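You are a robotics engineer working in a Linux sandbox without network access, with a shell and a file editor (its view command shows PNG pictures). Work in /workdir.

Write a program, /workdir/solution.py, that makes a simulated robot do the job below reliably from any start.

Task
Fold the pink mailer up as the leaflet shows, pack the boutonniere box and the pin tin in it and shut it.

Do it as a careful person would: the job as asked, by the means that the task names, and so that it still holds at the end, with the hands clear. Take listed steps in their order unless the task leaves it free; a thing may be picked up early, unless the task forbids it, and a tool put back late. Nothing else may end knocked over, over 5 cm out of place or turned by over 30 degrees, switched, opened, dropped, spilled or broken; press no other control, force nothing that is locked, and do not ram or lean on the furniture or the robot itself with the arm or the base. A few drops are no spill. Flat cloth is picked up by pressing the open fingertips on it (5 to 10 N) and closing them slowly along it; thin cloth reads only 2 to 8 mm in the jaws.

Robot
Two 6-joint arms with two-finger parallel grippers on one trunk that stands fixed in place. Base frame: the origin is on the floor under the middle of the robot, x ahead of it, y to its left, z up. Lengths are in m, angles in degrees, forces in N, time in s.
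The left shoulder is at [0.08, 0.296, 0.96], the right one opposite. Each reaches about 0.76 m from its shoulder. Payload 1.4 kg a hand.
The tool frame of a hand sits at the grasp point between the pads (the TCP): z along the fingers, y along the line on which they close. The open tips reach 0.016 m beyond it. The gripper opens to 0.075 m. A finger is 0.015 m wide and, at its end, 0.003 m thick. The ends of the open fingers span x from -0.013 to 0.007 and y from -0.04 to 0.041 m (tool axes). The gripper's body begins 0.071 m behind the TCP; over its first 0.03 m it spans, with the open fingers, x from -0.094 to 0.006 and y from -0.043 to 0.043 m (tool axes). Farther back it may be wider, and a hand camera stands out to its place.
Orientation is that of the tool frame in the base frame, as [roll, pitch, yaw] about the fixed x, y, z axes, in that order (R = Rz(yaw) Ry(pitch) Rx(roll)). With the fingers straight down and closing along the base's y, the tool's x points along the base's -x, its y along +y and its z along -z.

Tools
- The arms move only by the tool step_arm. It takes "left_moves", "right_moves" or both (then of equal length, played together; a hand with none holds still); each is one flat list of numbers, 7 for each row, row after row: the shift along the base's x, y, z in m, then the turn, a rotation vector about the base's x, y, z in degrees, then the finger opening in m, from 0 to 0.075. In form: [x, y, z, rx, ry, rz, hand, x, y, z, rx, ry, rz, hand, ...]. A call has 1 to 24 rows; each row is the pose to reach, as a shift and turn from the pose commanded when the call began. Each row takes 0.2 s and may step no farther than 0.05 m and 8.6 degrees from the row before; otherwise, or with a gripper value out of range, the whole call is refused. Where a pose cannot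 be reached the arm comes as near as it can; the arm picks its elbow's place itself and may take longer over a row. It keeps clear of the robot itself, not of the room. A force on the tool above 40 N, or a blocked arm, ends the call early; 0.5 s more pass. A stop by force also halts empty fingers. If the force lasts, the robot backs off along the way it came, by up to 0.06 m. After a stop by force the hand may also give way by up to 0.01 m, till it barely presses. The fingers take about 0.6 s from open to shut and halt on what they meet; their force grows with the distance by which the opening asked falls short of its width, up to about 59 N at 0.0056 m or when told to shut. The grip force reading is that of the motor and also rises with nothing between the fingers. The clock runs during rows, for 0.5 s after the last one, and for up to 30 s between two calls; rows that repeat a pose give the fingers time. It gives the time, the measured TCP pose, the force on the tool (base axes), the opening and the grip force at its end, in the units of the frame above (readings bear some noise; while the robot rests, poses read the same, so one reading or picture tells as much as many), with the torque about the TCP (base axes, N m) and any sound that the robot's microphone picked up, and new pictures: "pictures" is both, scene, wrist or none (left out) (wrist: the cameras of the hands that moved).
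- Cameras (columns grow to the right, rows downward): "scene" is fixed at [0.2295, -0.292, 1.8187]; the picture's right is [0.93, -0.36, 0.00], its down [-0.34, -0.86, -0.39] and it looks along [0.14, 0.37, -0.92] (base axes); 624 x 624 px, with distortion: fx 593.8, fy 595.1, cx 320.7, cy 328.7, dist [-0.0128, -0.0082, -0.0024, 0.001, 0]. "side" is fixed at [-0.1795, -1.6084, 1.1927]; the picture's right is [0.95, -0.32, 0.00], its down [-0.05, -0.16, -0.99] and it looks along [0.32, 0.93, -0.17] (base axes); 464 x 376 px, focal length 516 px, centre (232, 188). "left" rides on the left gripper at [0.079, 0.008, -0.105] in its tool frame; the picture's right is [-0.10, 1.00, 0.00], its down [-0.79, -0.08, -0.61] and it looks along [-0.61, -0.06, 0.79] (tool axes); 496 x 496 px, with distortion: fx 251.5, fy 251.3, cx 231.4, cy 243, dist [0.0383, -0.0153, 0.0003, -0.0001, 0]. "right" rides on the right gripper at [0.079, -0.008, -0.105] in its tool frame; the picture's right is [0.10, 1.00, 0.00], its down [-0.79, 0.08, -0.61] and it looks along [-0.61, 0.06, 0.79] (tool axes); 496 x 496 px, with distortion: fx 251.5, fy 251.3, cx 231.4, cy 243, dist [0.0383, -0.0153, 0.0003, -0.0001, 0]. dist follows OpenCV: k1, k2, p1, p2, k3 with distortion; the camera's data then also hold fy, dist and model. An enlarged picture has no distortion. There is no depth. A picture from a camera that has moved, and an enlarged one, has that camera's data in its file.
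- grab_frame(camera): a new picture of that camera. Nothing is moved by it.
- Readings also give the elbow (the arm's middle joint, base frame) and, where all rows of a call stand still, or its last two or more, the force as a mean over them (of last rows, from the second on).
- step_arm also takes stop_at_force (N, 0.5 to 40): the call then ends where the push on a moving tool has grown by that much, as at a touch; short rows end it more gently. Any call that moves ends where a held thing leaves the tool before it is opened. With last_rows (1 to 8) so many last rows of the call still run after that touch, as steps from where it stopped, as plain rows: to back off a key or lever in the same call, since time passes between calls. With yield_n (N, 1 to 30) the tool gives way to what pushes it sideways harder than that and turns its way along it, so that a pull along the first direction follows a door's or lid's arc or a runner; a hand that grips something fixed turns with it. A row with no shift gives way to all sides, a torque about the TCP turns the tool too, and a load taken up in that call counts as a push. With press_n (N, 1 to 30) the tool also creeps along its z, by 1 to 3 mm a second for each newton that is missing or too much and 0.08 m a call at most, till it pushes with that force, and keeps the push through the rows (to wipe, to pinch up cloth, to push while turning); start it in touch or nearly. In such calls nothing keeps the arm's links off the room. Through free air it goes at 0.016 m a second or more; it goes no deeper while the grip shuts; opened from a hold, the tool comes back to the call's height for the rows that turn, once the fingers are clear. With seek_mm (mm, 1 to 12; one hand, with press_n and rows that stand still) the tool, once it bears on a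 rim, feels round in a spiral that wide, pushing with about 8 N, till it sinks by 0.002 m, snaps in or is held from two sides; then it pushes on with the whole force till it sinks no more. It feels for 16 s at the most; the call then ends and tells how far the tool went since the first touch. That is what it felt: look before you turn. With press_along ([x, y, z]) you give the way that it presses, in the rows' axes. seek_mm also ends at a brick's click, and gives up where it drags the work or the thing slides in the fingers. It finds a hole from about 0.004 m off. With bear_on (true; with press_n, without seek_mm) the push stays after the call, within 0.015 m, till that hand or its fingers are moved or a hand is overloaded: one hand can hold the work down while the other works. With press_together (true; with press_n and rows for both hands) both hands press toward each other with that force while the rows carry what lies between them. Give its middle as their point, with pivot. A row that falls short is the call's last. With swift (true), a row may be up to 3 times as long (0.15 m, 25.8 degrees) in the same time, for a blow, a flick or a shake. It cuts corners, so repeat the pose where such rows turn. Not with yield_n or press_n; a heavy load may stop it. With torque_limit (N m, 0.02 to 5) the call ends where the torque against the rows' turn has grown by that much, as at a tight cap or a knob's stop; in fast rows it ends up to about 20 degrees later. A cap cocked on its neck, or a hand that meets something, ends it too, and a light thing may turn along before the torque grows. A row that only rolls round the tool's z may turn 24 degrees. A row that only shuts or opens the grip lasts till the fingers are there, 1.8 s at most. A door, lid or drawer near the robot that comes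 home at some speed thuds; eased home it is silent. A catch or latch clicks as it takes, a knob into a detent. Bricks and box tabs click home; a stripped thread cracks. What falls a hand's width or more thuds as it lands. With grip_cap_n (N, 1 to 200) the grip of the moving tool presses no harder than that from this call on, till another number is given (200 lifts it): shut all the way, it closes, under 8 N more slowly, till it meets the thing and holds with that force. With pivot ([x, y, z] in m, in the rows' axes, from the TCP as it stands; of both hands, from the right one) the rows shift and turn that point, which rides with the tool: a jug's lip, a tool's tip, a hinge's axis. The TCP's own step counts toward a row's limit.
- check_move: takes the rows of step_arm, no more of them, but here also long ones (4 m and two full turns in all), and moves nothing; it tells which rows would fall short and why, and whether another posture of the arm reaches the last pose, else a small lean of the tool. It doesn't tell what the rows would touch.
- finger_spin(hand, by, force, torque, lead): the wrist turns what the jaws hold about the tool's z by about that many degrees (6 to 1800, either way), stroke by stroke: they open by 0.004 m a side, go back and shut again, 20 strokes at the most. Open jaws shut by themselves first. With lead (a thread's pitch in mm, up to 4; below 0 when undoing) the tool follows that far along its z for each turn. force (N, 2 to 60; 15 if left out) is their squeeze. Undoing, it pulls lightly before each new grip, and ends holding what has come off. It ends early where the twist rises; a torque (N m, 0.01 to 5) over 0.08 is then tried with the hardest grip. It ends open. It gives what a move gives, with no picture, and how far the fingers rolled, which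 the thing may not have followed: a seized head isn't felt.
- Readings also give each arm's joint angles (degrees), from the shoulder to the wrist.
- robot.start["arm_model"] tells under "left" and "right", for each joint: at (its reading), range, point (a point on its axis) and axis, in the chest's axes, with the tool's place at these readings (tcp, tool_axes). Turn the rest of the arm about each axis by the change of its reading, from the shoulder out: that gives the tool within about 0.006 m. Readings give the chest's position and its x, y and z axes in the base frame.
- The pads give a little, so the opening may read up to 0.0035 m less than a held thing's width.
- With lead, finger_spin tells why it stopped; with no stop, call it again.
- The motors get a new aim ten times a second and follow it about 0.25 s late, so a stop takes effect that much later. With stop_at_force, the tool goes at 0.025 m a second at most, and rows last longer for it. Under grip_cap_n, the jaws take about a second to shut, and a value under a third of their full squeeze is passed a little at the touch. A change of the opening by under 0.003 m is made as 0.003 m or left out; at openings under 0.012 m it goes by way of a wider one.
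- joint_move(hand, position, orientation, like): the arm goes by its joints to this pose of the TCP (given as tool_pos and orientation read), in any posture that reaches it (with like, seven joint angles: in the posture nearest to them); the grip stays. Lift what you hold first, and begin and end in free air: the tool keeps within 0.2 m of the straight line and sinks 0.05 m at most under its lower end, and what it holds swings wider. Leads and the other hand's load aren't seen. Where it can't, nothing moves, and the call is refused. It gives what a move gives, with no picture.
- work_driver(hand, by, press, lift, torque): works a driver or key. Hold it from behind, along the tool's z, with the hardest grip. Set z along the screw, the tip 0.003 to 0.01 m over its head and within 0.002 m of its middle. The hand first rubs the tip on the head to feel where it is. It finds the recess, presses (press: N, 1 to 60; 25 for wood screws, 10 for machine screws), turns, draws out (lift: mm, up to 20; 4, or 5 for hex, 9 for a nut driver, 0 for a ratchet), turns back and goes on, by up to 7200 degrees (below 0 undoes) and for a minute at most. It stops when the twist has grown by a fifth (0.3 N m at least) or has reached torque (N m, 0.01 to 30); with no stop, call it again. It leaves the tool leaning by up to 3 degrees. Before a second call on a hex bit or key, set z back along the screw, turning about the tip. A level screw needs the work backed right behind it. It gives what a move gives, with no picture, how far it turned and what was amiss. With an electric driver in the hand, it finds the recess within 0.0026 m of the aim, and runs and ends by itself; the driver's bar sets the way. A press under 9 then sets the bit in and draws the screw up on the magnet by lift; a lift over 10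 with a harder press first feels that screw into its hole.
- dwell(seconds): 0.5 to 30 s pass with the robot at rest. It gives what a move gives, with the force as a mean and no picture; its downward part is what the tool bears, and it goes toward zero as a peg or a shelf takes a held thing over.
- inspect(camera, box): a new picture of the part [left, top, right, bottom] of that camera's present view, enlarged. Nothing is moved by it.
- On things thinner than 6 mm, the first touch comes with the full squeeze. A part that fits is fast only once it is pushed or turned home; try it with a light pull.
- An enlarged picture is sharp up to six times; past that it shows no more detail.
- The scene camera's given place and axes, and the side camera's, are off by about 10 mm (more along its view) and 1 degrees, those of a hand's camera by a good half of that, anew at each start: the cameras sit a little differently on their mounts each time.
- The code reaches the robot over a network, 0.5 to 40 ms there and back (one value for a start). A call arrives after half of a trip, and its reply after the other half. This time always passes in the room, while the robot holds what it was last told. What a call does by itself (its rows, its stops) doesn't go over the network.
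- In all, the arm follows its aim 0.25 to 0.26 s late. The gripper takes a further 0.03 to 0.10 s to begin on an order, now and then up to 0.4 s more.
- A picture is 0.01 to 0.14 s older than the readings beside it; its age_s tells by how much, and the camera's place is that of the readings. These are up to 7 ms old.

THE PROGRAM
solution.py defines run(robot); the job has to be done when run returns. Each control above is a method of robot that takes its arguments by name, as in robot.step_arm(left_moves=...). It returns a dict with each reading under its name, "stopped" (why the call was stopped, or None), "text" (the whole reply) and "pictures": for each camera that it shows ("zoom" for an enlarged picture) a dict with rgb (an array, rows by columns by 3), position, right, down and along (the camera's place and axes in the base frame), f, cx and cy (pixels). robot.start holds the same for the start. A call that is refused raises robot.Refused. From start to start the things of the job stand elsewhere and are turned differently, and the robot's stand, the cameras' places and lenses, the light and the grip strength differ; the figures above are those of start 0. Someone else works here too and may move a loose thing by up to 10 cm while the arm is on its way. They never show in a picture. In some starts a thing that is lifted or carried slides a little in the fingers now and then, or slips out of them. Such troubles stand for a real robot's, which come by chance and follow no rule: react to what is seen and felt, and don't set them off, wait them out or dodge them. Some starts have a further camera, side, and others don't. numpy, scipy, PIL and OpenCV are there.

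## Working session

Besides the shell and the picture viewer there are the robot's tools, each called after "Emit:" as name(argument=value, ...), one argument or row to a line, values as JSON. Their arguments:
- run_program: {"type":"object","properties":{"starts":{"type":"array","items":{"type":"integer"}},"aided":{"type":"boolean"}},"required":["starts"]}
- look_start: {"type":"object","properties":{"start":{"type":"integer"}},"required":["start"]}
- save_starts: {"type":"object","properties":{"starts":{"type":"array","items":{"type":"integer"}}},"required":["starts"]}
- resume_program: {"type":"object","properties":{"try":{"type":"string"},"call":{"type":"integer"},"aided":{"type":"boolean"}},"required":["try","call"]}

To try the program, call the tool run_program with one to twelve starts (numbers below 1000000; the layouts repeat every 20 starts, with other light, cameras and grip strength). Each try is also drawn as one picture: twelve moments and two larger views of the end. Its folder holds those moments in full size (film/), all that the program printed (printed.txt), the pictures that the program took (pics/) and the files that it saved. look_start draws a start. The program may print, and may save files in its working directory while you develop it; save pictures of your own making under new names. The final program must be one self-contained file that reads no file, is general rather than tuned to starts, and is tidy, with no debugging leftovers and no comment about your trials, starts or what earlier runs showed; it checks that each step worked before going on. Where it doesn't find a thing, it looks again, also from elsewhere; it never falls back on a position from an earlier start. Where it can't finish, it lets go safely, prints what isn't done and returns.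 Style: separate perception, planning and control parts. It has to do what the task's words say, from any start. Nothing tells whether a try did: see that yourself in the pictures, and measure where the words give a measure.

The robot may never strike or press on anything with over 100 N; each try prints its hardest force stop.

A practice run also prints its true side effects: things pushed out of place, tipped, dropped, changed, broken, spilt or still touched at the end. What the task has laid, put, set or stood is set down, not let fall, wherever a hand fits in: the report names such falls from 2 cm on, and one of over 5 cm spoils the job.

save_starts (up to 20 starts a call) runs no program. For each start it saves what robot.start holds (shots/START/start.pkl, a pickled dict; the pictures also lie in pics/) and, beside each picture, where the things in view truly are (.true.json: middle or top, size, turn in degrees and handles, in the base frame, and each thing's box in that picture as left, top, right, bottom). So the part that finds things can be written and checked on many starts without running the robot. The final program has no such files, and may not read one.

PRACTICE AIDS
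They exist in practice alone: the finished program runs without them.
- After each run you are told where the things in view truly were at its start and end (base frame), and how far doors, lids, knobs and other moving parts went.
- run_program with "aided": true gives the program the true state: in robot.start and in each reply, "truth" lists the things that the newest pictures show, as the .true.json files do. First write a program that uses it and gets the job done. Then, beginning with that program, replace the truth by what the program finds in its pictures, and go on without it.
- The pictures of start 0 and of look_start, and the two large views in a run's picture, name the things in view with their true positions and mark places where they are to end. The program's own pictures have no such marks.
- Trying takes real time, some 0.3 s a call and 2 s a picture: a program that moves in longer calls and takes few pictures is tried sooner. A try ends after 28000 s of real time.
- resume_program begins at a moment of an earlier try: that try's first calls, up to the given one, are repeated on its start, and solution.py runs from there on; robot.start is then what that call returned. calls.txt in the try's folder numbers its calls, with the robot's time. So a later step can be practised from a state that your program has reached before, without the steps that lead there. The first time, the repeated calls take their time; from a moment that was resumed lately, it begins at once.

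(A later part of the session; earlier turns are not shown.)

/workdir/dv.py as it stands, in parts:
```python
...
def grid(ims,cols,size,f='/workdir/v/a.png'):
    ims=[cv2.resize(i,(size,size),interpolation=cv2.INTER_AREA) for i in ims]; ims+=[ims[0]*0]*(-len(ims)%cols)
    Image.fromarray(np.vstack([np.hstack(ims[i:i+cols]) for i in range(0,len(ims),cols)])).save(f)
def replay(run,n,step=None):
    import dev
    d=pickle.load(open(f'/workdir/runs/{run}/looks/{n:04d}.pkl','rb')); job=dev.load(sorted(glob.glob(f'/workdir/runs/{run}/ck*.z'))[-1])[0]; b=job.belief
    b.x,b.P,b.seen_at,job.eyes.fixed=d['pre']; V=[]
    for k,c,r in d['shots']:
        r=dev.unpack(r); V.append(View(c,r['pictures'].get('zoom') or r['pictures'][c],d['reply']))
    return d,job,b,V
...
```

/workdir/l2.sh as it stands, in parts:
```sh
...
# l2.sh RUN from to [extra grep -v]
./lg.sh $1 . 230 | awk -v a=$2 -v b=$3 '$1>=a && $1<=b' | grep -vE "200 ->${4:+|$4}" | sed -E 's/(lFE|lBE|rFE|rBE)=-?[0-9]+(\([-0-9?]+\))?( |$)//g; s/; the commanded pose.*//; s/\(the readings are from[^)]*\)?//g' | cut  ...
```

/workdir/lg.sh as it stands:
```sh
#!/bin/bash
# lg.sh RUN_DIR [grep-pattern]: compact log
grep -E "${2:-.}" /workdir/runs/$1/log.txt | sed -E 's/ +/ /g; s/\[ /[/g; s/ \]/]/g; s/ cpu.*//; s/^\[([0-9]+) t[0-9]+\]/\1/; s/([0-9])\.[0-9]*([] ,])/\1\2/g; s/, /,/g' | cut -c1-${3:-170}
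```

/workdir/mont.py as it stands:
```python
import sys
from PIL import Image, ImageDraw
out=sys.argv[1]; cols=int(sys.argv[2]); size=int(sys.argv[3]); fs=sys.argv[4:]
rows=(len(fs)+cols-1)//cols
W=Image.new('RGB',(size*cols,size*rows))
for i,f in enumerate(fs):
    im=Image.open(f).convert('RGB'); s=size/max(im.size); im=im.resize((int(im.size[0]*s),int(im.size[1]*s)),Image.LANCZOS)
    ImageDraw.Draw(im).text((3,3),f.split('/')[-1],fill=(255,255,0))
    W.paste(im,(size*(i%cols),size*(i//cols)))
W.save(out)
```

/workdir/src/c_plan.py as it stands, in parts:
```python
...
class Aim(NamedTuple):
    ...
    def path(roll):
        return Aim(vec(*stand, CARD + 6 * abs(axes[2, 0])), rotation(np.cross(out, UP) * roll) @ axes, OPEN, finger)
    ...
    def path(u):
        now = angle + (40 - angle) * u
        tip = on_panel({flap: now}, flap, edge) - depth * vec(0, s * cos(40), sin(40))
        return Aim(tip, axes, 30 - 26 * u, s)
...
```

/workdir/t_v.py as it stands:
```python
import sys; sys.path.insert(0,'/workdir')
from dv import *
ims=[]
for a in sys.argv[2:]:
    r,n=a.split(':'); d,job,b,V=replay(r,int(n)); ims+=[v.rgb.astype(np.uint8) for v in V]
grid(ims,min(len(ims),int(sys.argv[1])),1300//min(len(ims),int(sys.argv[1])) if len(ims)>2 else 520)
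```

Emit:
resume_program(
  try="073_start22",
  call=472,
  aided=true,
)

```text
start 22: the program ran to its end; ended at 908 s after 146 calls; force stops 0; side effects: mailer is still touched; picture: runs/074_start22/film.png
truly, at the start (base frame, m): pink mailer middle [0.298, 0.032, 0.731], turned -97.0 degrees; boutonniere box middle [0.458, -0.185, 0.742], turned -48.0 degrees; pink mailer inside top [0.302, 0.031, 0.733], turned -97.0 degrees; pin tin middle [0.448, 0.316, 0.739], turned 1.0 degrees; pink mailer left wall top middle [0.318, 0.188, 0.731], turned to 0.0 degrees (shut 90.0, open 0.0); pink mailer left outer wall middle [0.313, 0.152, 0.731], turned to -0.0 degrees (shut 90.0, open 0.0); pink mailer left inner wall middle [0.322, 0.223, 0.731], turned to 0.0 degrees (shut 90.0, open 0.0); pink mailer left back ear middle [0.399, 0.13, 0.731], turned to 0.0 degrees (shut 90.0, open 0.0); pink mailer left front ear middle [0.225, 0.152, 0.731], turned to -0.0 degrees (shut 90.0, open 0.0); pink mailer left lid wing middle [0.486, 0.11, 0.731], turned to 0.0 degrees (shut 90.0, open 0.0); pink mailer back wall middle [0.387, 0.021, 0.731], turned to -0.0 degrees (shut 90.0, open 0.0); pink mailer front wall middle [0.21, 0.043, 0.731], turned to 0.0 degrees (shut 90.0, open 0.0); pink mailer lid middle [0.473, 0.01, 0.731], turned to -0.0 degrees (shut 90.0, open 0.0); short cream rose middle [0.286, 0.483, 0.808], turned -90.0 degrees; pink mailer right back ear middle [0.372, -0.088, 0.731], turned to 0.0 degrees (shut 90.0, open 0.0); pink mailer tuck flap middle [0.556, 0.0, 0.731], turned to -0.0 degrees (shut 90.0, open 0.0)
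truly, at the end (base frame, m): pink mailer middle [0.438, -0.013, 0.731], turned -87.0 degrees; boutonniere box middle [0.637, -0.231, 0.742], turned 30.0 degrees; pink mailer inside top [0.442, -0.013, 0.733], turned -87.0 degrees; pin tin middle [0.543, 0.212, 0.739], turned 1.0 degrees; pink mailer right front ear middle [0.409, -0.098, 0.764], turned to 92.7 degrees (shut 90.0, open 0.0); pink mailer right back ear middle [0.473, -0.095, 0.762], turned to 93.0 degrees (shut 90.0, open 0.0); pink mailer front wall middle [0.379, -0.016, 0.764], turned to 85.6 degrees (shut 90.0, open 0.0); pink mailer left inner wall middle [0.429, 0.174, 0.754], turned to 29.1 degrees (shut 90.0, open 0.0); pink mailer right outer wall middle [0.444, -0.134, 0.732], turned to 0.1 degrees (shut 90.0, open 0.0); pink mailer back wall middle [0.493, -0.01, 0.764], turned to 92.4 degrees (shut 90.0, open 0.0); pink mailer left wall top middle [0.43, 0.144, 0.737], turned to -1.0 degrees (shut 90.0, open 0.0); pink mailer right wall top middle [0.446, -0.169, 0.732], turned to -1.2 degrees (shut 90.0, open 0.0); pink mailer left outer wall middle [0.432, 0.108, 0.734], turned to 4.6 degrees (shut 90.0, open 0.0); pink mailer right lid wing middle [0.483, -0.109, 0.851], turned to 25.2 degrees (shut 90.0, open 0.0); pink mailer lid middle [0.488, -0.01, 0.851], turned to 1.4 degrees (shut 90.0, open 0.0); pink mailer left lid wing middle [0.483, 0.091, 0.851], turned to 0.3 degrees (shut 90.0, open 0.0)
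truly, parts that move: pink mailer left wall top turns from 90 (shut) to 0 (open) degrees: 0 at the start, -2 to 10.9 on the way, -1 at the end; pink mailer left outer wall turns from 90 (shut) to 0 (open) degrees: -0 at the start, -0.1 to 24.2 on the way, 4.6 at the end; pink mailer left inner wall turns from 90 (shut) to 0 (open) degrees: 0 at the start, 0 to 57.2 on the way, 29.1 at the end; pink mailer left back ear turns from 90 (shut) to 0 (open) degrees: 0 at the start, -51.7 to 155.2 on the way, 92.2 at the end; pink mailer left front ear turns from 90 (shut) to 0 (open) degrees: -0 at the start, -47.7 to 153.8 on the way, 91.6 at the end; pink mailer left lid wing turns from 90 (shut) to 0 (open) degrees: 0 at the start, 0 to 0.6 on the way, 0.3 at the end; pink mailer back wall turns from 90 (shut) to 0 (open) degrees: -0 at the start, -0.1 to 145.2 on the way, 92.4 at the end; pink mailer front wall turns from 90 (shut) to 0 (open) degrees: 0 at the start, 0 to 142.8 on the way, 85.6 at the end
resumed ('073_start22', 7)
```

```bash
cd /workdir; ./lg.sh 074_start22 ' T |follow' 200 | tail -15; cd runs/074_start22; ls w*.png | tr '\n' ' '; python3 ../../mont.py /workdir/v/a.png 4 330 $(ls w*.png | sed -n '3,10p')
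```

```text
575 T l [-12 229 34] [-11 228 34] F [-2 -1 0] [1 -1 -1] B=92 lO=0 lT=-2 lI=23
577 T l [-12 229 14] [-12 229 15] F [-1 1 1] [0 -1 -1] B=92 lO=0 lT=-2 lI=23
578 T l [-12 229 14] [-12 228 13] F [-1 -0 1] [0 -1 -1] B=92 lO=0 lT=-2 lI=23
579 T l [-12 211 13] [-13 211 10] F [1 0 0] [0 -1 -1] B=92 lO=0 lT=-2 lI=23
580 T l [-12 204 35] [-12 205 30] F [1 1 -2] [0 -1 -1] B=92 lO=3 lT=1 lI=31
581 T l [-12 192 59] [-12 193 55] F [2 2 -2] [0 -1 -1] B=92 lO=10 lT=4 lI=38
582 T l [-12 174 82] [-12 176 78] F [1 3 -1] [0 -1 -1] B=92 lO=16 lT=8 lI=48
583 T l [-12 150 101] [-12 151 97] F [3 2 -1] [0 -1 -1] B=92 lO=24 lT=11 lI=57
584 T l [-12 129 112] [-12 129 109] F [3 1 -0] [0 -1 -1] B=92 lO=5 lT=-1 lI=29
585 T l [-11 105 117] [-12 106 116] F [3 0 -1] [0 -1 -1] B=92 lO=5 lT=-1 lI=29
586 T l [-11 82 118] [-13 83 115] F [1 0 -1] [0 -1 -1] B=92 lO=5
587 T l [-11 59 115] [-11 60 114] F [1 0 0] [0 -1 -1] B=92
587 follow first_side>side_wall>stand_up l aim [-12 60 112] tip [-11 59 114] lead [0 -0 0] F [0,0,0]
589 T l [-12 171 83] [-11 171 81] F [-2 -1 0] [0 -1 -1] B=92 lO=5 lT=-1 lI=29
590 T l [-12 196 83] [-12 196 81] F [-1 -1 -1] [0 -1 -1] B=92 lO=5 lT=-1 lI=29
w575.png w577.png w578.png w579.png w580.png w581.png w582.png w583.png w584.png w585.png w586.png w587.png w589.png w590.png 
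```

View /workdir/v/a.png

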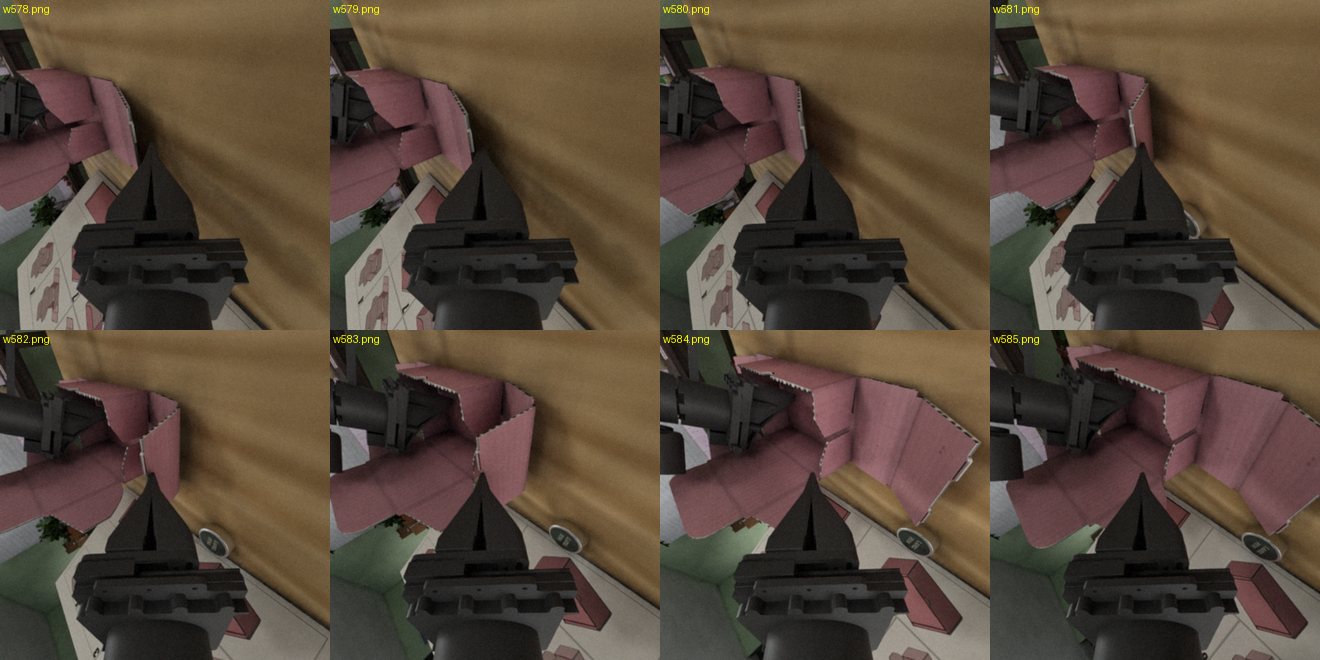

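```bash
cd /workdir; ls runs/073_start20 | head -30 | tr '\n' ' '; for s in 20 21 22 25 27 28 32 37 38 39; do ./lg.sh 073_start$s 'front_wall>act [lr] aim|look front_wall s|NOTE.*front_wall' 150 | sed -E 's/ d\[[^]]*\]//; s/lBE.*//' | tr '\n' '|'; echo; done; cat mk.sh; sed -n 1,60p mock.py
```

```text
calls.txt ck0.sig ck0.z ck1.sig ck1.z ck2.sig ck2.z ck3.sig ck3.z ck4.sig ck4.z ck5.sig ck5.z ck6.sig ck6.z ck7.sig ck7.z film film.png log.txt looks pics printed.txt solution.py 414 follow front_wall>act l aim [-11 46 31] tip [-11 43 34] lead [4 3 -3] F [-7,3,13]|420 look front_wall sl [98,83] [428 -4 -1] F=79 B=93 lFE=-12(0?!) |
394 follow front_wall>act l aim [-11 46 31] tip [-11 44 33] lead [7 -1 1] F [-8,5,14]|400 look front_wall sl [88,80] [431 -8 -2] F=79 B=91 lFE=-13(0?!) |
396 follow front_wall>act r aim [-13 -45 30] tip [-9 -42 34] lead [2 -1 -2] F [-6,-2,11]|402 look front_wall sr [86,74] [433 -10 3] F=78 B=90 lFE=-26 |
429 follow front_wall>act r aim [-16 -43 28] tip [-15 -42 31] lead [9 6 3] F [-9,-5,13]|435 look front_wall sr [94,66] [431 -10 2] F=78 B=90 L=3 lFE=-12 |
386 follow front_wall>act l aim [-12 45 30] tip [-9 43 34] lead [6 -1 0] F [-7,5,14]|392 look front_wall sl [94,83] [436 31 -3] F=78 B=91 lFE=-10(0?!) |
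405 follow front_wall>act l aim [-12 45 30] tip [-10 43 33] lead [3 -0 -2] F [-9,5,15]|411 look front_wall sl [100,81] [429 -5 -0] F=80 B=93 lFE=-12(0?!) |
358 follow front_wall>act l aim [-14 44 29] tip [-12 42 32] lead [5 -0 0] F [-8,4,14]|364 look front_wall sl [91,72] [429 -3 -1] F=80 B=90 lFE=-11(0?!) |
407 follow front_wall>act l aim [-14 44 29] tip [-11 41 32] lead [5 -0 -0] F [-5,2,11]|413 look front_wall sl [96,75] [434 -6 -2] F=77 B=91 lFE=-9(0?!) |
411 follow front_wall>act l aim [-15 43 28] tip [-11 41 32] lead [7 -5 1] F [-7,5,11]|417 look front_wall sl [90,77] [435 -9 -3] F=77 B=91 lFE=-10(0?!) |
382 follow front_wall>act l aim [-16 43 28] tip [-10 38 33] lead [1 6 -5] F [-4,1,11]|389 look front_wall sl [10,12] [77,69] [86,90] [76,69] [90,91] [439 -7 -6] F=68 B=91 |404 follow front_wall>act l aim [-17 42 27] tip [-16 42 30] lead [7 -2 3] F [-8,5,14]|410 look front_wall sl [96,93] [444 -8 -8] F=79 B=91 lFE=-12 |
#!/bin/bash
s=$1; shift
echo "$@" | tr ' ' '\n' | xargs -P 2 -I{} sh -c "OMP_NUM_THREADS=1 python3 mock.py $s {} > mk/{}.txt 2>&1"
for n in "$@"; do cat mk/$n.txt | grep -v '^  t \|blockcard:([-]\?[0-2],\|^  drag\|withdraw .card:(4' | sed -E 's/ +/ /g; s/np.float64//g; s/\. / /g; s/\.\]/]/g; s/^(# [0-9]+).*/\1/' | cut -c1-160; done
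"""offline dry run: readings follow commands, perception believes what is expected"""
import sys; sys.path.insert(0,'/workdir')
import dev; from dev import *
import clear, lay
from scipy.spatial.transform import Rotation as Rot
OWN=[k for k in NAMES for _ in CARD_POINTS[k]]
class Refused(Exception): pass
def blockgap(ch,q,pts):
    P,A=ch.forward(q)[2:]; a=A[4]*np.sign((P[4]-P[5])@A[4]); M=np.array([a,A[3],np.cross(a,A[3])]); d=np.abs((pts-P[4])@M.T-[23,0,0])-[33,29,31]
    return norm(d.clip(0),1)+d.max(1).clip(None,0)
class Mock:
    Refused=Refused
    def __init__(s,job):
        s.job=job; s.t=0; s.n=0; s.cmd={h:list(job.arms.sent[h]) for h in SIDE}; s.q={h:read_arm(job.arms.reply,h)[0] for h in SIDE}; s.w={h:75. for h in SIDE}; s.worst={}; s.bad=0
    def reply(s):
        r={'text':'','stopped':None,'t':s.t}
        for h in SIDE:
            p,R,w=s.cmd[h]; q=np.insert(s.q[h],2,0)
            r|={h+'_tool_pos':p/1000,h+'_orientation':Rot.from_matrix(R).as_euler('xyz',degrees=True),h+'_joint angles':q,h+'_width':s.w[h]/1000,h+'_wrist_force':[0,0,0]}
        return r
    def note(s,k,v,lim,x=''):
        if v<lim:
            w=where(); d=s.worst.setdefault(w,{}); h=RIGHT if k[0]=='r' else LEFT; b=s.job.belief; p,R=b.true_tool(h,s.q[h],*s.cmd[h][:2])
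            d[k]=min(d.get(k,(99,)),(round(v),tuple(to_local(b.pose,p+R[:,2]*16).round().astype(int).tolist()),x))
    def step_arm(s,**a):
        s.n+=1; rows={h:np.array(a[h+'_moves']).reshape(-1,7) for h in SIDE if h+'_moves' in a}; c0={h:list(s.cmd[h]) for h in SIDE}; n=len(next(iter(rows.values()))); assert 1<=n<=24 and all(len(r)==n for r in rows.values())
        b=s.job.belief; w=where(); s.t+=.5+.2*n
        for i in range(n):
            for h,r in rows.items():
                p=c0[h][0]+r[i,:3]*1000; R=rotation(r[i,3:6])@c0[h][1]
                assert norm(p-s.cmd[h][0])<50 and norm(rotvec(R@s.cmd[h][1].T))<8.6,('long row',w)
                ch=b.chains[h]; s.q[h],e=min(ch.inverse(p,R,s.q[h]),ch.inverse(p,R),key=lambda t:t[1]) if s.bad else ch.inverse(p,R,s.q[h]); s.bad=max(0,s.bad-1)+20*(e>2); s.cmd[h]=[p,R,r[i,6]*1000]
                if e>2: s.note(h[0]+'IK',-e,0)
                m=np.minimum(s.q[h]-ch.limits[:,0],ch.limits[:,1]-s.q[h]); s.note(h[0]+'jt',m.min(),3,f'j{m.argmin()}={s.q[h][m.argmin()]:.0f}')
                floor=3 if re.search('drag|front_gripped|crease_tuck|latch',w) else 47 if re.search('pick|park|pack|set_down',w) else 68 if 'prise' in w else 0
                s.w[h]=max(s.cmd[h][2],floor if s.cmd[h][2]<floor else 0)
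            T={h:b.true_tool(h,s.q[h],*s.cmd[h][:2]) for h in SIDE}; H={h:(T[h][0]+T[h][1][:,2]*16,T[h][1],s.w[h]) for h in SIDE}
            if norm(H[LEFT][0]-H[RIGHT][0])<300: s.note('hands',clear.handgap(H[LEFT],H[RIGHT]),38)
            for h in rows:
                pts=H[h][0]+hand_points(s.w[h])@H[h][1].T
                s.note(h[0]+'board',clear.board(H[h][0]-[0,0,730],H[h][1],s.w[h],0),5); s.note(h[0]+'room',s.job.planner.room.clearance(pts).min(),8); s.note(h[0]+'blockroom',s.job.planner.room.clearance(b.chains[h].housing(s.q[h])).min(),8)
                if n>0: P=card_points(b.pose,b.angles); g=blockgap(b.chains[h],s.q[h],P); s.note(h[0]+'blockcard',g.min(),3,OWN[g.argmin()])
                if not re.search('pick|pack|park|set_down|draw',w) and s.stage<9:
                    for t,pl in s.job.places.items(): s.note(h[0]+t.name[:3],clear.sdf((thing_points(t,pl)-H[h][0])@H[h][1],s.w[h]).min(),8)
                if n>1 and re.search('withdraw|approach|pick|pack|park',w.split('>')[-1]):
                    g=clear.sdf((card_points(b.pose,b.angles)-H[h][0])@H[h][1],s.w[h]); s.note(h[0]+'card',g.min(),8,OWN[g.argmin()])
        r=s.reply()
        if 'latch' in w: r['heard']='click'
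        return r
    def dwell(s,seconds): s.t+=seconds; return s.reply()
    def check_move(s,**a): return {'text':'ok'}
def look(s,reply,cameras,shift,doubts):
    M.looks+=len(cameras)
    for k,(a,_,_) in doubts.items(): s.belief.expect(k,a,1)
    return [None]
sl0=Job.drag
def drag(s,sl): print('  drag',sl[:4],sl.goal); sl0(s,sl)
Job.drag=drag
Eyes.look=look; Eyes.whole=lambda s,c,r:None; Belief.see=lambda s,v:1
E.find_thing=lambda v,t,*a:M.job.places[t]
```

```bash
cd /workdir; grep -n "class Eyes" src/b_percept.py; sed -n '/^class Eyes/,$p' src/b_percept.py; grep -n "def " src/b_percept.py | sed -n 1,60p | tr -s ' ' | tr '\n' ';' | cut -c1-2500; sed -n '/def expect(/,/def see(/p' src/b_percept.py | head -40
```

```text
607:class Eyes:
class Eyes:
    """Takes pictures and hands them to the belief."""

    def __init__(self, robot, belief):
        self.robot, self.belief, self.fixed = robot, belief, set()
        self.lenses = {name: View(name, robot.start["pictures"][name], robot.start) for name in ("scene", *SIDE)}

    def whole(self, camera, reply):
        """A new picture; reply holds the latest readings."""
        view = View(camera, self.robot.grab_frame(camera=camera)["pictures"][camera], reply)
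        self.belief.place(view)
        return view

    def close(self, camera, points, reply):
        """A picture that is enlarged round some points, as far as that gains anything."""
        lens = self.lenses[camera].carried(reply)
        self.belief.place(lens)
        uv, size = lens.project(points).clip(0, lens.size), lens.size.min()
        half = max(np.ptp(uv, axis=0).max() * 0.55 + 14, size / 10)
        if half > 0.4 * size:
            return self.whole(camera, reply)
        u, v = ((uv.min(0) + uv.max(0)) / 2).clip(half, lens.size - half)
        box = [int(u - half), int(v - half), int(u + half), int(v + half)]
        view = View(camera, self.robot.inspect(camera=camera, box=box)["pictures"]["zoom"], reply)
        self.belief.place(view)
        return view

    def look(self, reply, cameras, shift, doubts):
        """Bring the belief up to date. shift: how far the mailer may have slid; doubts: for
        hinges that were worked, the angle expected and the lowest and highest possible.
        Returns the views."""
        belief, angles = self.belief, self.belief.angles
        loose = [k for k in HINGES if k not in self.fixed and any(abs(angles[j]) > 4 for j in lineage(k))]
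        belief.loosen(shift, shift / 2, **dict.fromkeys(loose, 0.5 + min(shift, 2) / 2))
        for hinge, (angle, low, high) in doubts.items():
            belief.expect(hinge, angle, (high - low) / 8)
        ranges, prior = {k: doubt[1:] for k, doubt in doubts.items()}, belief.clone()
        views = [self.close(camera, card_points(belief.pose, belief.angles), reply) for camera in cameras]
        if belief.update(views, ranges)[0] < (0.3 if views[0].hand else 0.75):
            self.rethink(prior, [self.whole("scene", reply), *(view for view in views if view.hand)], ranges, loose)
        for view in views:
            belief.place(view)
        return views

    def rethink(self, prior, views, ranges, loose):
        """The pictures fit badly. Seek the mailer afresh, and try its hinges over wider ranges:
        first those of the walls and the lid, then those of the flaps."""
        def fitted(start, doubtful):
            rival = start.clone()
            rival.update(views, doubtful)
            return rival

        def merit(rival):
            shares = [rival.clone().see(view) for view in views]
            return (shares[0] + np.mean(shares)) / 2 + 0.05 * (rival is self.belief)

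        def widened(hinges):
            low, high = ({k: pick(prior.angles[k] + reach, *ranges.get(k, [prior.angles[k]])) for k in hinges}
                         for pick, reach in ((min, -44), (max, 30)))
            return {k: (low[k], min(high[k], 130)) for k in hinges}

        moved, doubted = prior.clone(), {*loose, *ranges}
        for turns in (np.arange(-45, 46, 5), np.arange(-6, 7, 2)):
            moved.expect_pose(moved.search(views[0], moved.pose[2] + turns)[0], 10, 4)
        prior.loosen(5, 3)
        walls = doubted & {"B", "L", "F", "lO", "rO"}
        best = max(self.belief, fitted(prior, widened(walls)), fitted(moved, ranges), fitted(moved, widened(walls)),
                   key=merit)
        best = max(best, fitted(best, widened(doubted - walls - {"lT", "rT"})), key=merit)
        if merit(best) < 0.45:
            self.belief.adopt(prior)
            raise Lost("the mailer is not where it should be")
        self.belief.adopt(best)
8:def read_arm(reply, hand):;15:def sample(image, uv):;25: def __init__(self, camera, picture, reply):;52: def carried(self, reply):;61: def local(self, points):;64: def project(self, points):;75: def holds(self, uv, border=3):;78: def pull(self, points, normals):;84: def from_above(self, image, xs, ys, z=TABLE):;89: def cast(self, points, z=TABLE):;100: def __init__(self):;125: def _along(hinge, p, q):;129: def _irregular(name, point):;134: def _hits(self, frames, eye, points, skip, margin):;147: def edges(self, frames, view, panels=None):;191:def find_steps(view, uv, normals, band, reach):;211:def find_fingertip(view, uv, radius=20, zoom=4):;235: def __init__(self, chains):;242: def clone(self):;247: def adopt(self, other):;253: def angles(self):;257: def pose(self):;260: def frames(self, x):;264: def _parts(self, hand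, x):;267: def _nearness(self, hand, q):;270: def true_tool(self, hand, q, p, R, x=None):;280: def command(self, hand, goal, goal_axes, q=None, rounds=3):;289: def place(self, view, x=None):;304: def turns(about, spin):;307: def shifts(ways):;318: def _reset(self, index, value, spread):;322: def expect(self, hinge, angle, spread):;325: def expect_pose(self, pose, shift, turn):;329: def loosen(self, shift=0.0, turn=0.0, **hinges):;335: def spread(self, hinge):;339: def _renew_local(self, view, loaded, keep):;349: def _model(self, view, x, panels=None):;362: def see(self, view, loaded=False, panels=None):;398: def _support(self, views, x, names):;415: def update(self, views, doubtful):;436: def see_fingertips(self, views):;458: def search(self, view, turns):;480:def find_thing(view, thing, middle, span, floor=0.0):;490: def mean(image, mask):;493: def likeness(image, pattern):;514:def fit_thing(view, thing, pose, floor):;539: def __init__(self, view, covers):;557: def bare_at(self, z, covers):;564: def flowers(self, covers):;575: def distances(self, free):;580: def paint(self, grid, points, grow=0.0):;586: def read(self, grid, points):;590: def clearance(self, points):;610: def __init__(self, robot, belief):;614: def whole(self, camera, reply):;620: def close(self, camera, points, reply):;634: def look(self, reply, cameras, shift, doubts):;651: def rethink(self, prior, views, ranges, loose):;654: def fitted(start, doubtful):;659: def merit(rival):;
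    def expect(self, hinge, angle, spread):
        self._reset(3 + HINGES.index(hinge), angle, spread)

    def expect_pose(self, pose, shift, turn):
        for index, (value, spread) in enumerate(zip(pose, (shift, shift, turn))):
            self._reset(index, value, spread)

    def loosen(self, shift=0.0, turn=0.0, **hinges):
        self.P[self.POSE, self.POSE] += np.diag([shift ** 2, shift ** 2, turn ** 2])
        for hinge, spread in hinges.items():
            index = 3 + HINGES.index(hinge)
            self.P[index, index] += spread ** 2

    def spread(self, hinge):
        index = 3 + HINGES.index(hinge)
        return np.sqrt(self.P[index, index])

    def _renew_local(self, view, loaded, keep):
        part = slice(self.ARM[view.hand] + 24, self.ARM[view.hand] + 30)
        self.x[part] *= keep
        self.P[part, :] *= keep
        self.P[:, part] *= keep
        self.P[part, part] += np.diag((self.LOCAL * (4 if loaded else 1)) ** 2) * (1 - keep ** 2)
        self.seen_at[view.hand] = view.arm[0]

    # ---- measurements

    def _model(self, view, x, panels=None):
        """The expected edges in a view and their Jacobian."""
        G, frames = self.place(view, x), self.frames(x)
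        points, uv, normals, band, panel = self.outline.edges(frames, view, panels)
        pull = view.pull(points, normals)
        J = -np.hstack([pull, np.cross(points - view.position, pull)]) @ G
        J[:, :2] += pull[:, :2]
        J[:, 2] += np.radians(np.cross(points - [x[0], x[1], 0], pull)[:, 2])
        for i, (hinge, (R, t)) in enumerate(zip(HINGES, frames[1:])):
            lever = np.cross(points - R @ PIVOT[hinge] - t, pull) @ (R @ AXIS[hinge])
            J[:, 3 + i] += np.radians(lever) * self.outline.moved_by[panel, i]
        return uv, normals, band, J, norm(pull, 1)
```

```bash
cd /workdir; ./lg.sh 073_start21 . 260 | awk '/===== 11/{p=1} p' | grep -vE "200 ->" | sed -E 's/; the commanded pose.*//; s/(lFE|lBE|rFE|rBE|lO|rO|lT|rT|lI|rI)=-?[0-9]+(\([-0-9?!]+\))?( |$)//g' | cut -c1-190; sed -n 245,290p src/c_plan.py
```

```text
818 ===== 11 fold in the lid's wings
821 look wings>front_gripped>approach r [99] [435 -3 -1] d[-2 3 0] F=89 B=90 lW=-8 
827 jaws wings>front_gripped r 0 45 -> 2 
831 look wings>act>approach l [80] [436 -3 -1] d[-2 2 0] F=89 B=90 lW=-9 
849 follow wings>act l aim [39 42 131] tip [40 43 131] lead [1 -3 -0] F [-4,1,0]
855 look wings sl [95,79] [436 -2 -1] d[-1 2 0] F=89 B=90 lW=92(-8?!) 
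862 look wings>front_gripped>approach l [86] [435 -3 -1] d[-2 2 0] F=89 B=90 lW=93 
867 jaws wings>front_gripped l 0 45 -> 2 
871 look wings>act>approach r [87] [436 -2 -1] d[-2 3 0] F=89 B=90 lW=93 
889 follow wings>act r aim [39 -42 131] tip [41 -42 132] lead [1 1 -1] F [-3,-1,-0]
895 look wings sr [88,68] [436 -3 -1] d[-2 3 0] F=89 B=90 lW=93 rW=91(-0?!)
899 ===== 12 tuck in and shut the lid
902 look shut>holding>approach l [81] [436 -3 -1] d[-1 2 0] F=89 B=90 lW=92 rW=91
913 touch shut>holding l [-5 85 69] tip [-4 84 69] F [-0,0,5]
922 look shut>holding>approach r [93] [436 -2 -0] d[-1 4 0] F=89 B=90 lW=91 rW=91
934 touch shut>holding r [-5 -85 69] tip [-5 -83 69] F [-0,-2,7]
938 look shut>crease_tuck l [72] [436 -3 -1] d[-1 3 0] F=89 B=90 lW=91 rW=90
944 jaws shut>crease_tuck l 0 30 -> 2 
951 look shut sl [97,89] [436 -3 -0] d[-1 3 0] F=89 B=90 K=52 lW=93 rW=91
952 NOTE (row 8: the arm can't take that pose from this posture; 0 m and 2 degrees) shut>swing
969 NOTE stopped in row 2 (left hand): the held thing left the tool
978 follow shut>swing l aim [-49 -5 68] tip [-42 -6 75] lead [-1 -2 1] F [-0,-0,5]
986 follow shut>swing l aim [-26 -5 70] tip [-3 -15 90] lead [-5 2 -4] F [-2,8,20]
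992 look shut>check_swing sl [69,37] [86,38] [96,37] [96,37] [94,37] [434 -2 -0] d[-2 3 0] F=89 B=90 L=85(65!) K=90(128!) lW=70(92!) rW=91(96)
995 look shut>press>approach l [61] [434 -3 -0] d[-3 3 0] F=89 B=90 L=85(65!) K=90(127!) lW=70(92!) rW=91(96)
996 NOTE stopped in row 9 (left hand): the force on the tool passed its limit at 43 N (the readings are from ol passed its limit at 43 N (the readings are from after the stop)
997 BACK OFF ('left',) shut stopped in row 9 (left hand): the force on the tool passed its limit at 43 N (the readings are from 
998 NOTE stopped in row 3 (left hand): the force on the tool passed its limit at 44 N (the readings are from ol passed its limit at 44 N (the readings are from after the stop)
1004 look shut>check_swing sl [67,44] [97,43] [95,40] [95,40] [86,42] [434 -4 -0] d[-2 3 0] F=89 B=90 L=88(70!) K=88(127!) lW=69(92!) rW=76(96!)
1013 BACK OFF ('left','right') the mailer is not where it should be
1024 BACK OFF ('left','right') the mailer is not where it should be
1035 BACK OFF ('left','right') the mailer is not where it should be
1046 BACK OFF ('left','right') the mailer is not where it should be
1057 BACK OFF ('left','right') the mailer is not where it should be
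1059 UNFINISHED the mailer is not where it should be
    """The nearer finger folds the tuck past square while the other comes behind the lid; pinched
    so, the lid swings down and the tuck passes inside the front wall. Each stage: the angles
    of lid and tuck, the rear finger's gap, and the pushes of the two fingers."""
    def least(floor, more):
        return max(floor, lid + more)

    stages = [(lid, tuck, 22, 0, 0), (lid + 7, tuck + 8, 18, 1.5, 0), (least(12, 8), max(78, tuck + 14), 14, 3, 0),
              (least(11, 7), max(92, tuck + 20), 9, 3.5, 0), (least(9, 5), 108, 4, 3.5, 0),
              (least(9, 5), 126, 0, 3.5, 3), (least(25, 8), 126, 0, 3.5, 8), (least(40, 10), 126, 0, 3.5, 8),
              (52, 124, 0, 3.5, 8), (62, 120, 0, 3.5, 8), (70, 114, 0, 3.5, 8)]

    def path(u):
        swing, fold, gap, front, rear = blend(stages, u)
        now = {"B": 90.5, "L": swing, "K": fold}
        tip = on_panel(now, "K", [269.8, -5 * SIDE[hand], 0])
        span = on_panel(now, "L", [203.8, 0, -gap]) - tip
        back = np.clip(np.degrees(np.arctan2(span[2], span[0])), -8, 46)
        axes, normal = jaws_along(hand, 45, back), outside(now, "L")
        width = min(OPEN, span @ normal / (vec(cos(back), 0, sin(back)) @ normal))
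        return Aim(tip + 4.2 * vec(-sin(back), 0, cos(back)), axes, width, near_finger(axes),
                   tuple(-outside(now, "K") * front - normal * rear))
    return path


def lid_home_path(hand, width):
    """The rear finger takes the lid on down while the other swings clear of the front wall."""
    def path(a):
        now = {"B": 90.5, "L": a}
        axes, normal = jaws_along(hand, 45, np.interp(a, [70, 78], [46, 4])), outside(now, "L")
        return Aim(on_panel(now, "L", [203.8, -5 * SIDE[hand], 0]) + normal * 3, axes,
                   np.interp(a, [70, 78], [width, 54]), -near_finger(axes), tuple(-normal * 5))
    return path


# ---- Room for the hands, and where things are to lie


def thing_points(thing, pose):
    rim = thing.rim()[0]
    return to_world(pose, np.vstack([rim, rim + thing.height * UP]))


def grasp(thing, place, yaw, back):
    return Aim(vec(*place[:2], thing.hold), rz(yaw) @ jaws_across(thing.packer, back), OPEN)
```

```bash
cd /workdir; ./lg.sh 073_start25 . 300 | awk '/===== 9/{p=1} p' | sed -E 's/; the commanded pose.*//; s/(lFE|lBE|rFE|rBE|lO|rO|lT|rT|lI|rI)=-?[0-9]+(\([-0-9?!]+\))?( |$)//g' | cut -c1-230 | head -50; ./lg.sh 073_start25 'park|find' 150 | head; sed -n '/^class Planner/,$p' src/c_plan.py
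```

```text
816 ===== 9 pack the boutonniere box
817 NOTE (row 12: the arm is stretched; 0 m and 2 degrees) pack>pick>draw_in
818 NOTE stopped in row 2 (right hand): the arm was blocked
819 BACK OFF ('left','right') stopped in row 2 (right hand): the arm was blocked
821 NOTE (row 1: the arm is stretched; 0 m and 2 degrees) back_off
828 look find_again slr [98,82,72] [438 -20 3] d[8 10 0] F=89 B=90 rW=-6
829 NOTE (row 12: the arm is stretched; 0 m and 2 degrees) pack>pick>draw_in
830 NOTE stopped in row 2 (right hand): the arm was blocked
831 BACK OFF ('left','right') stopped in row 2 (right hand): the arm was blocked
833 NOTE (row 1: the arm is stretched; 0 m and 2 degrees) back_off
840 look find_again slr [98,81,73] [438 -20 3] d[8 10 0] F=89 B=90 rW=-6
841 NOTE (row 12: the arm is stretched; 0 m and 2 degrees) pack>pick>draw_in
847 BACK OFF ('left','right') short
849 NOTE (row 1: the arm is stretched; 0 m and 2 degrees) back_off
856 look find_again slr [98,83,73] [438 -20 3] d[8 10 0] F=89 B=90 rW=-6
857 NOTE (row 11: the arm is stretched; 0 m and 1 degrees) pack>pick>draw_in
863 BACK OFF ('left','right') short
865 NOTE (row 1: the arm is stretched; 0 m and 2 degrees) back_off
872 look find_again slr [98,81,74] [438 -20 3] d[8 10 0] F=89 B=90 rW=-6
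873 NOTE (row 11: the arm is stretched; 0 m and 1 degrees) pack>pick>draw_in
879 BACK OFF ('left','right') short
881 NOTE (row 1: the arm is stretched; 0 m and 2 degrees) back_off
885 NOTE stopped in row 15 (right hand): the arm was blocked
887 UNFINISHED short
0 ===== 0 find the mailer
11 find survey bou None [505 -110 -40] true [494 -122 -41 12]
11 find survey pin None [291 398 0] true [287 394 136 9]
18 find position>park>pick bou right [484 -94 -38] true [494 -122 -41 12]
22 find position>park>pick bou right [488 -96 -41] true [494 -122 -41 12]
29 jaws position>park>pick r 30 15 -> 45 
34 jaws position>park>set_down r 54 200 -> 54 
97 find position bou None [680 -222 0] true [668 -236 1 12]
97 find position pin None [290 397 0] true [287 394 136 9]
828 look find_again slr [98,82,72] [438 -20 3] d[8 10 0] F=89 B=90 lFE=90 lBE=90 lO=90 lT=80 lI=99 rFE=90 rBE=90 rO=90 rT=80 rI=99 rW=-6
class Planner:
    """Chooses postures and places from the arms' reach and the map of the table."""

    def __init__(self, belief, room):
        self.belief, self.chains, self.room = belief, belief.chains, room
        self.home = vec(425, np.clip(room.right + 255, -10, 45), 0)

    def margin(self, hand, aim, frame, obstacles=None):
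        """The least room in mm that a pose leaves."""
        q, p, R = self.belief.command(hand, *aim.tool(frame), rounds=1)
        points = np.vstack([aim.hand(frame), self.chains[hand].housing(q)])
        trunk = norm(np.c_[points[:, 0] - 150, np.abs(points[:, 2] - 850) - 22].clip(0), 1).min()
        rooms = [self.chains[hand].slack(p, R, q), trunk - 26, self.room.clearance(points).min()]
        if obstacles is not None:
            rooms.append(norm(points[:, None] - obstacles[None], 2).min() - 12)
        return min(rooms)

    def farthest(self, start, goal, angles):
        """The goal, drawn back toward the robot till the card clears the leaflet all the way."""
        def room(pose):
            points = np.vstack([on_panel(angles, k, corner_points(k)) for k in ("K", "lW", "rW")])
            return self.room.clearance(to_world(pose, points)).min()

        goal, need = goal.copy(), min(8, room(start) - 2)
        while goal[0] > 275 and min(map(room, glide(start, goal, 8)[1:])) < need:
            goal[0] -= 5
        return goal

    def best_back(self, hand, aims, backs, liked, obstacles=None):
        """Of the leans back, the one that leaves most room; aims gives (aim, frame) pairs for one."""
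        rooms = [min(self.margin(hand, aim, frame, obstacles) for aim, frame in aims(back)) for back in backs]
        return max((min(room, 30) - abs(back - liked) / 6, back) for room, back in zip(rooms, backs))

    def prise(self, flap, pose, angles):
        """Room, lean back and hand for prising a flap."""
        def aims(back):
            return [(prise_path(flap, hand, back)[0](roll), pose) for roll in (-3, 16, 34)]

        choices = []
        for hand in SIDE:
            room, back = self.best_back(hand, aims, (-10, 0, 10, 20, 30, 38), 12, raised(pose, angles))
            choices.append((room - 3 * (hand != side_of(flap)), back, hand))
        return max(choices)

    def lift(self, wing, pose):
        """The lean back for holding a wing, and the angle to which the wrist can then lift the lid."""
        def merit(back):
            scoop = scoop_path(wing, 20, back)
            path = lift_path(scoop(1), wing, {})
            room = min(self.margin(hand, aim, pose) for aim in (scoop(0), scoop_entry(wing, 20, back)))
            top = next((a - 5 for a in range(50, 86, 5) if self.margin(hand, path(a), pose) < 6), 85)
            return top + 5 * min(room - 6, 0), back, max(top, 55)

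        hand = side_of(wing)
        return max(map(merit, (-8, -4, 0, 4, 8)))[1:]

    def slides(self, pose, goal, angles, flaps):
        """The ways to slide the mailer by one of some flaps, each with the room it leaves, best first."""
        def aims(back):
            path = scoop_path(flap, 20, back)
            return [(aim, place) for aim in (scoop_entry(flap, 20, back), path(1)) for place in (pose, goal)]

        choices = []
        for flap in flaps:
            room, prise_back, priser = self.prise(flap, pose, angles)
            hold_room, hold_back = self.best_back(side_of(flap), aims, (-8, 0, 8, 16), 4)
            room = min(room, hold_room) if angles.get(flap, 0) < RAISED else hold_room
            choices.append((room, Slide(flap, priser, prise_back, hold_back, goal)))
        return sorted(choices, key=lambda choice: -choice[0])

    def lid_room(self, hand, pose):
        """The room that a hand has behind the lid, where the blank lies flat and further out."""
        swings = (behind_lid(hand, 24), pose), (behind_lid(hand, 58), vec(LID_PLACE, *self.home[1:]))
        return min(self.margin(hand, aim, frame) for (path, beside, start), frame in swings
                   for aim in (beside, path(start)))

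    def arrange(self, pose, angles, places):
        """The hand that is to lift the lid, how to bring the flat blank before the robot (None if it
        lies there), and the places to which things must first be moved. Only the lifter's wing
        may be bent up. The right hand is the second choice, as the box needs that side."""
        goal = self.farthest(pose, vec(LID_PLACE, *self.home[1:]), {})
        placed, plans = near_pose(pose, goal, 22, 5), []
        goal = pose if placed else goal
        for lifter in [hand for hand in SIDE if angles[hand[0] + "W"] > RAISED] or SIDE:
            lid_room = self.lid_room(lifter, goal)
            for room, slide in self.slides(pose, goal, angles, [lifter[0] + "W", *(() if placed else ("lI", "rI"))]):
                area = self.work_area(pose, slide, lifter)
                spots = {thing: next(self.parking(thing, area), None)
                         for thing, place in places.items() if not self.may_stay(thing, place, area)}
                moves = {thing: spot for thing, spot in spots.items() if spot is not None}
                merit = min(room, lid_room + 14, 14) - 25 * len(spots) + 23 * len(moves) + 2 * SIDE[lifter]
                plans.append((merit, lifter, None if placed else slide, moves))
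        return max(plans, key=lambda plan: plan[0])[1:]

    def work_area(self, pose, slide, lifter):
        """Signed distance from all that the blank and the fingers sweep close above the table."""
        swept = np.zeros(self.room.bare.shape, np.uint8)
        way = glide(pose, slide.goal, 12)
        for place in way + glide(slide.goal, self.home, 6):
            for name in NAMES:
                if place[0] <= max(pose[0], slide.goal[0]) or "L" not in lineage(name):
                    self.room.paint(swept, to_world(place, corner_points(name)))
        wing, holder = lifter[0] + "W", OTHER[lifter]
        aims = [(scoop_path(slide.flap, 20, slide.hold_back)(1), place) for place in way]
        aims += [(prise_path(slide.flap, slide.priser, slide.prise_back)[0](0), pose),
                 (prise_path(wing, lifter, 30)[0](0), slide.goal),
                 (prise_path(holder[0] + "I", holder, 12)[0](0), slide.goal)]
        for flap, back, place in (slide.flap, slide.hold_back, pose), (wing, 0, slide.goal):
            aims += [(scoop_path(flap, 20, back)(0).plus(0, y * SIDE[side_of(flap)], 0), place) for y in (0, 28)]
        for wall, place in (24, slide.goal), (58, vec(LID_PLACE, *self.home[1:])):
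            path, beside, start = behind_lid(lifter, wall)
            aims += [(beside, place), (path(start), place)]
        for hand, s in SIDE.items():
            folding = [wall_path(hand, raise_stages(16))(0).plus(0, 20 * s, 0), front_path(hand, 18)(18).plus(-18, 0, 0),
                       ear_path(hand, "F", {"F": 80})(-20), ear_path(hand, "B", {"B": 90})(-20).plus(4, 45 * s, 0)]
            aims += [(aim, self.home) for aim in folding]
        for aim, frame in aims:
            points = aim.hand(frame)
            self.room.paint(swept, points[points[:, 2] < max(TABLE + 31, points[:, 2].min() + 1)])
        return self.room.distances(swept == 0)

    def grasps(self, thing, pose, backs, obstacles=None):
        """Grasps of a thing, best first: room, yaw and lean back."""
        hand, found = thing.packer, []
        for yaw in range(-100, 101, 20) if thing.round else [wrap(pose[2], 180) + k for k in (-180, 0, 180)]:
            for back in backs if abs(yaw) < 150 else []:
                aim = grasp(thing, pose, yaw, back)
                room = min(self.margin(hand, aim.plus(0, 0, up), WORLD, obstacles) for up in (0, 70))
                found.append((min(room, 35) - abs(yaw) / 30 - abs(back - 20) / 30, yaw, back))
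        return sorted(found, reverse=True)

    def is_far(self, thing, pose):
        return norm(pose[:2] - self.chains[thing.packer].points[1, :2]) > 525

    def hook(self, thing, pose):
        """Fingertips behind a thing, and where they draw it to."""
        away = np.r_[pose[:2] - self.chains[thing.packer].points[1, :2], 0]
        yaw = np.degrees(np.arctan2(away[1], away[0]))
        yaw += 0 if thing.round else wrap(pose[2] - yaw, 90)
        depth = to_local((*pose[:2], yaw), thing_points(thing, pose))[:, 0].max()
        hook = Aim(vec(*pose[:2], 11) + rz(yaw)[:, 0] * (depth + 30), rz(yaw) @ jaws_across(thing.packer, 40), 32)
        return hook, hook.plus(*away * -75 / norm(away))

    def standing_card(self):
        angles = dict.fromkeys(HINGES, 90) | dict.fromkeys(("L", "K", "lW", "rW"), 0)
        return card_points(self.home, angles)

    def may_stay(self, thing, pose, area):
        """Whether a thing lies out of the way and can be packed from there."""
        return (self.room.read(area, thing_points(thing, pose)).min() > 6
                and self.grasps(thing, pose, [35], self.standing_card())[0][0] > 4)

    def parking(self, thing, area):
        """Places for a thing beside the mailer, from the handiest on."""
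        s, support = SIDE[thing.packer], self.room.distances(self.room.bare)
        spots = np.array([(x, self.home[1] + s * y, yaw) for x in range(300, 661, 12) for y in range(165, 400, 12)
                          for yaw in ([0] if thing.round else (0, 30, -30))], float)
        costs = norm(spots - [550, self.home[1] + s * 235, 0], 1)
        for i, spot in enumerate(spots):
            rim = to_world(spot, thing.rim()[0][::3])
            room = min(self.room.read(area, rim).min() - 4, self.room.read(support, rim).min())
            costs[i] += 8 * max(0, 14 - room) if room > 0 else np.inf
        for i in np.argsort(costs)[:60]:
            if costs[i] < np.inf and self.grasps(thing, spots[i], [35], self.standing_card())[0][0] > 15:
                yield spots[i]
```

```bash
cd /workdir; python3 t_v.py 3 073_start21:951 073_start21:992; cp v/a.png v/b.png; python3 - <<'E'
import sys; sys.path.insert(0,'/workdir')
from dv import *
ims=[]
for n in (951,992,1004):
    d,job,b,V=replay('073_start21',n); ims+=[v.rgb.astype(np.uint8) for v in V[:2]]
grid(ims[::2]+ims[1::2],3,430)
E
grep -l draw_in runs/07*/log.txt; ./lg.sh 070_start5 'draw_in|find.*pin' | head -8
```

```text
runs/070_start1/log.txt
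runs/073_start21/log.txt
runs/073_start25/log.txt
11 find survey pin None [290 400 0] true [287 394 136 9]
86 find position pin None [290 401 0] true [287 394 136 9]
832 find pack>pick pin left None true [287 394 136 9]
835 find pack>pick>locate pin None [291 401 0] true [287 394 136 9]
841 find pack>pick pin left None true [287 394 136 9]
844 find pack>pick>locate pin None [291 401 0] true [287 394 136 9]
850 find pack>pick pin left None true [287 394 136 9]
853 find pack>pick>locate pin None [291 401 0] true [287 394 136 9]
```

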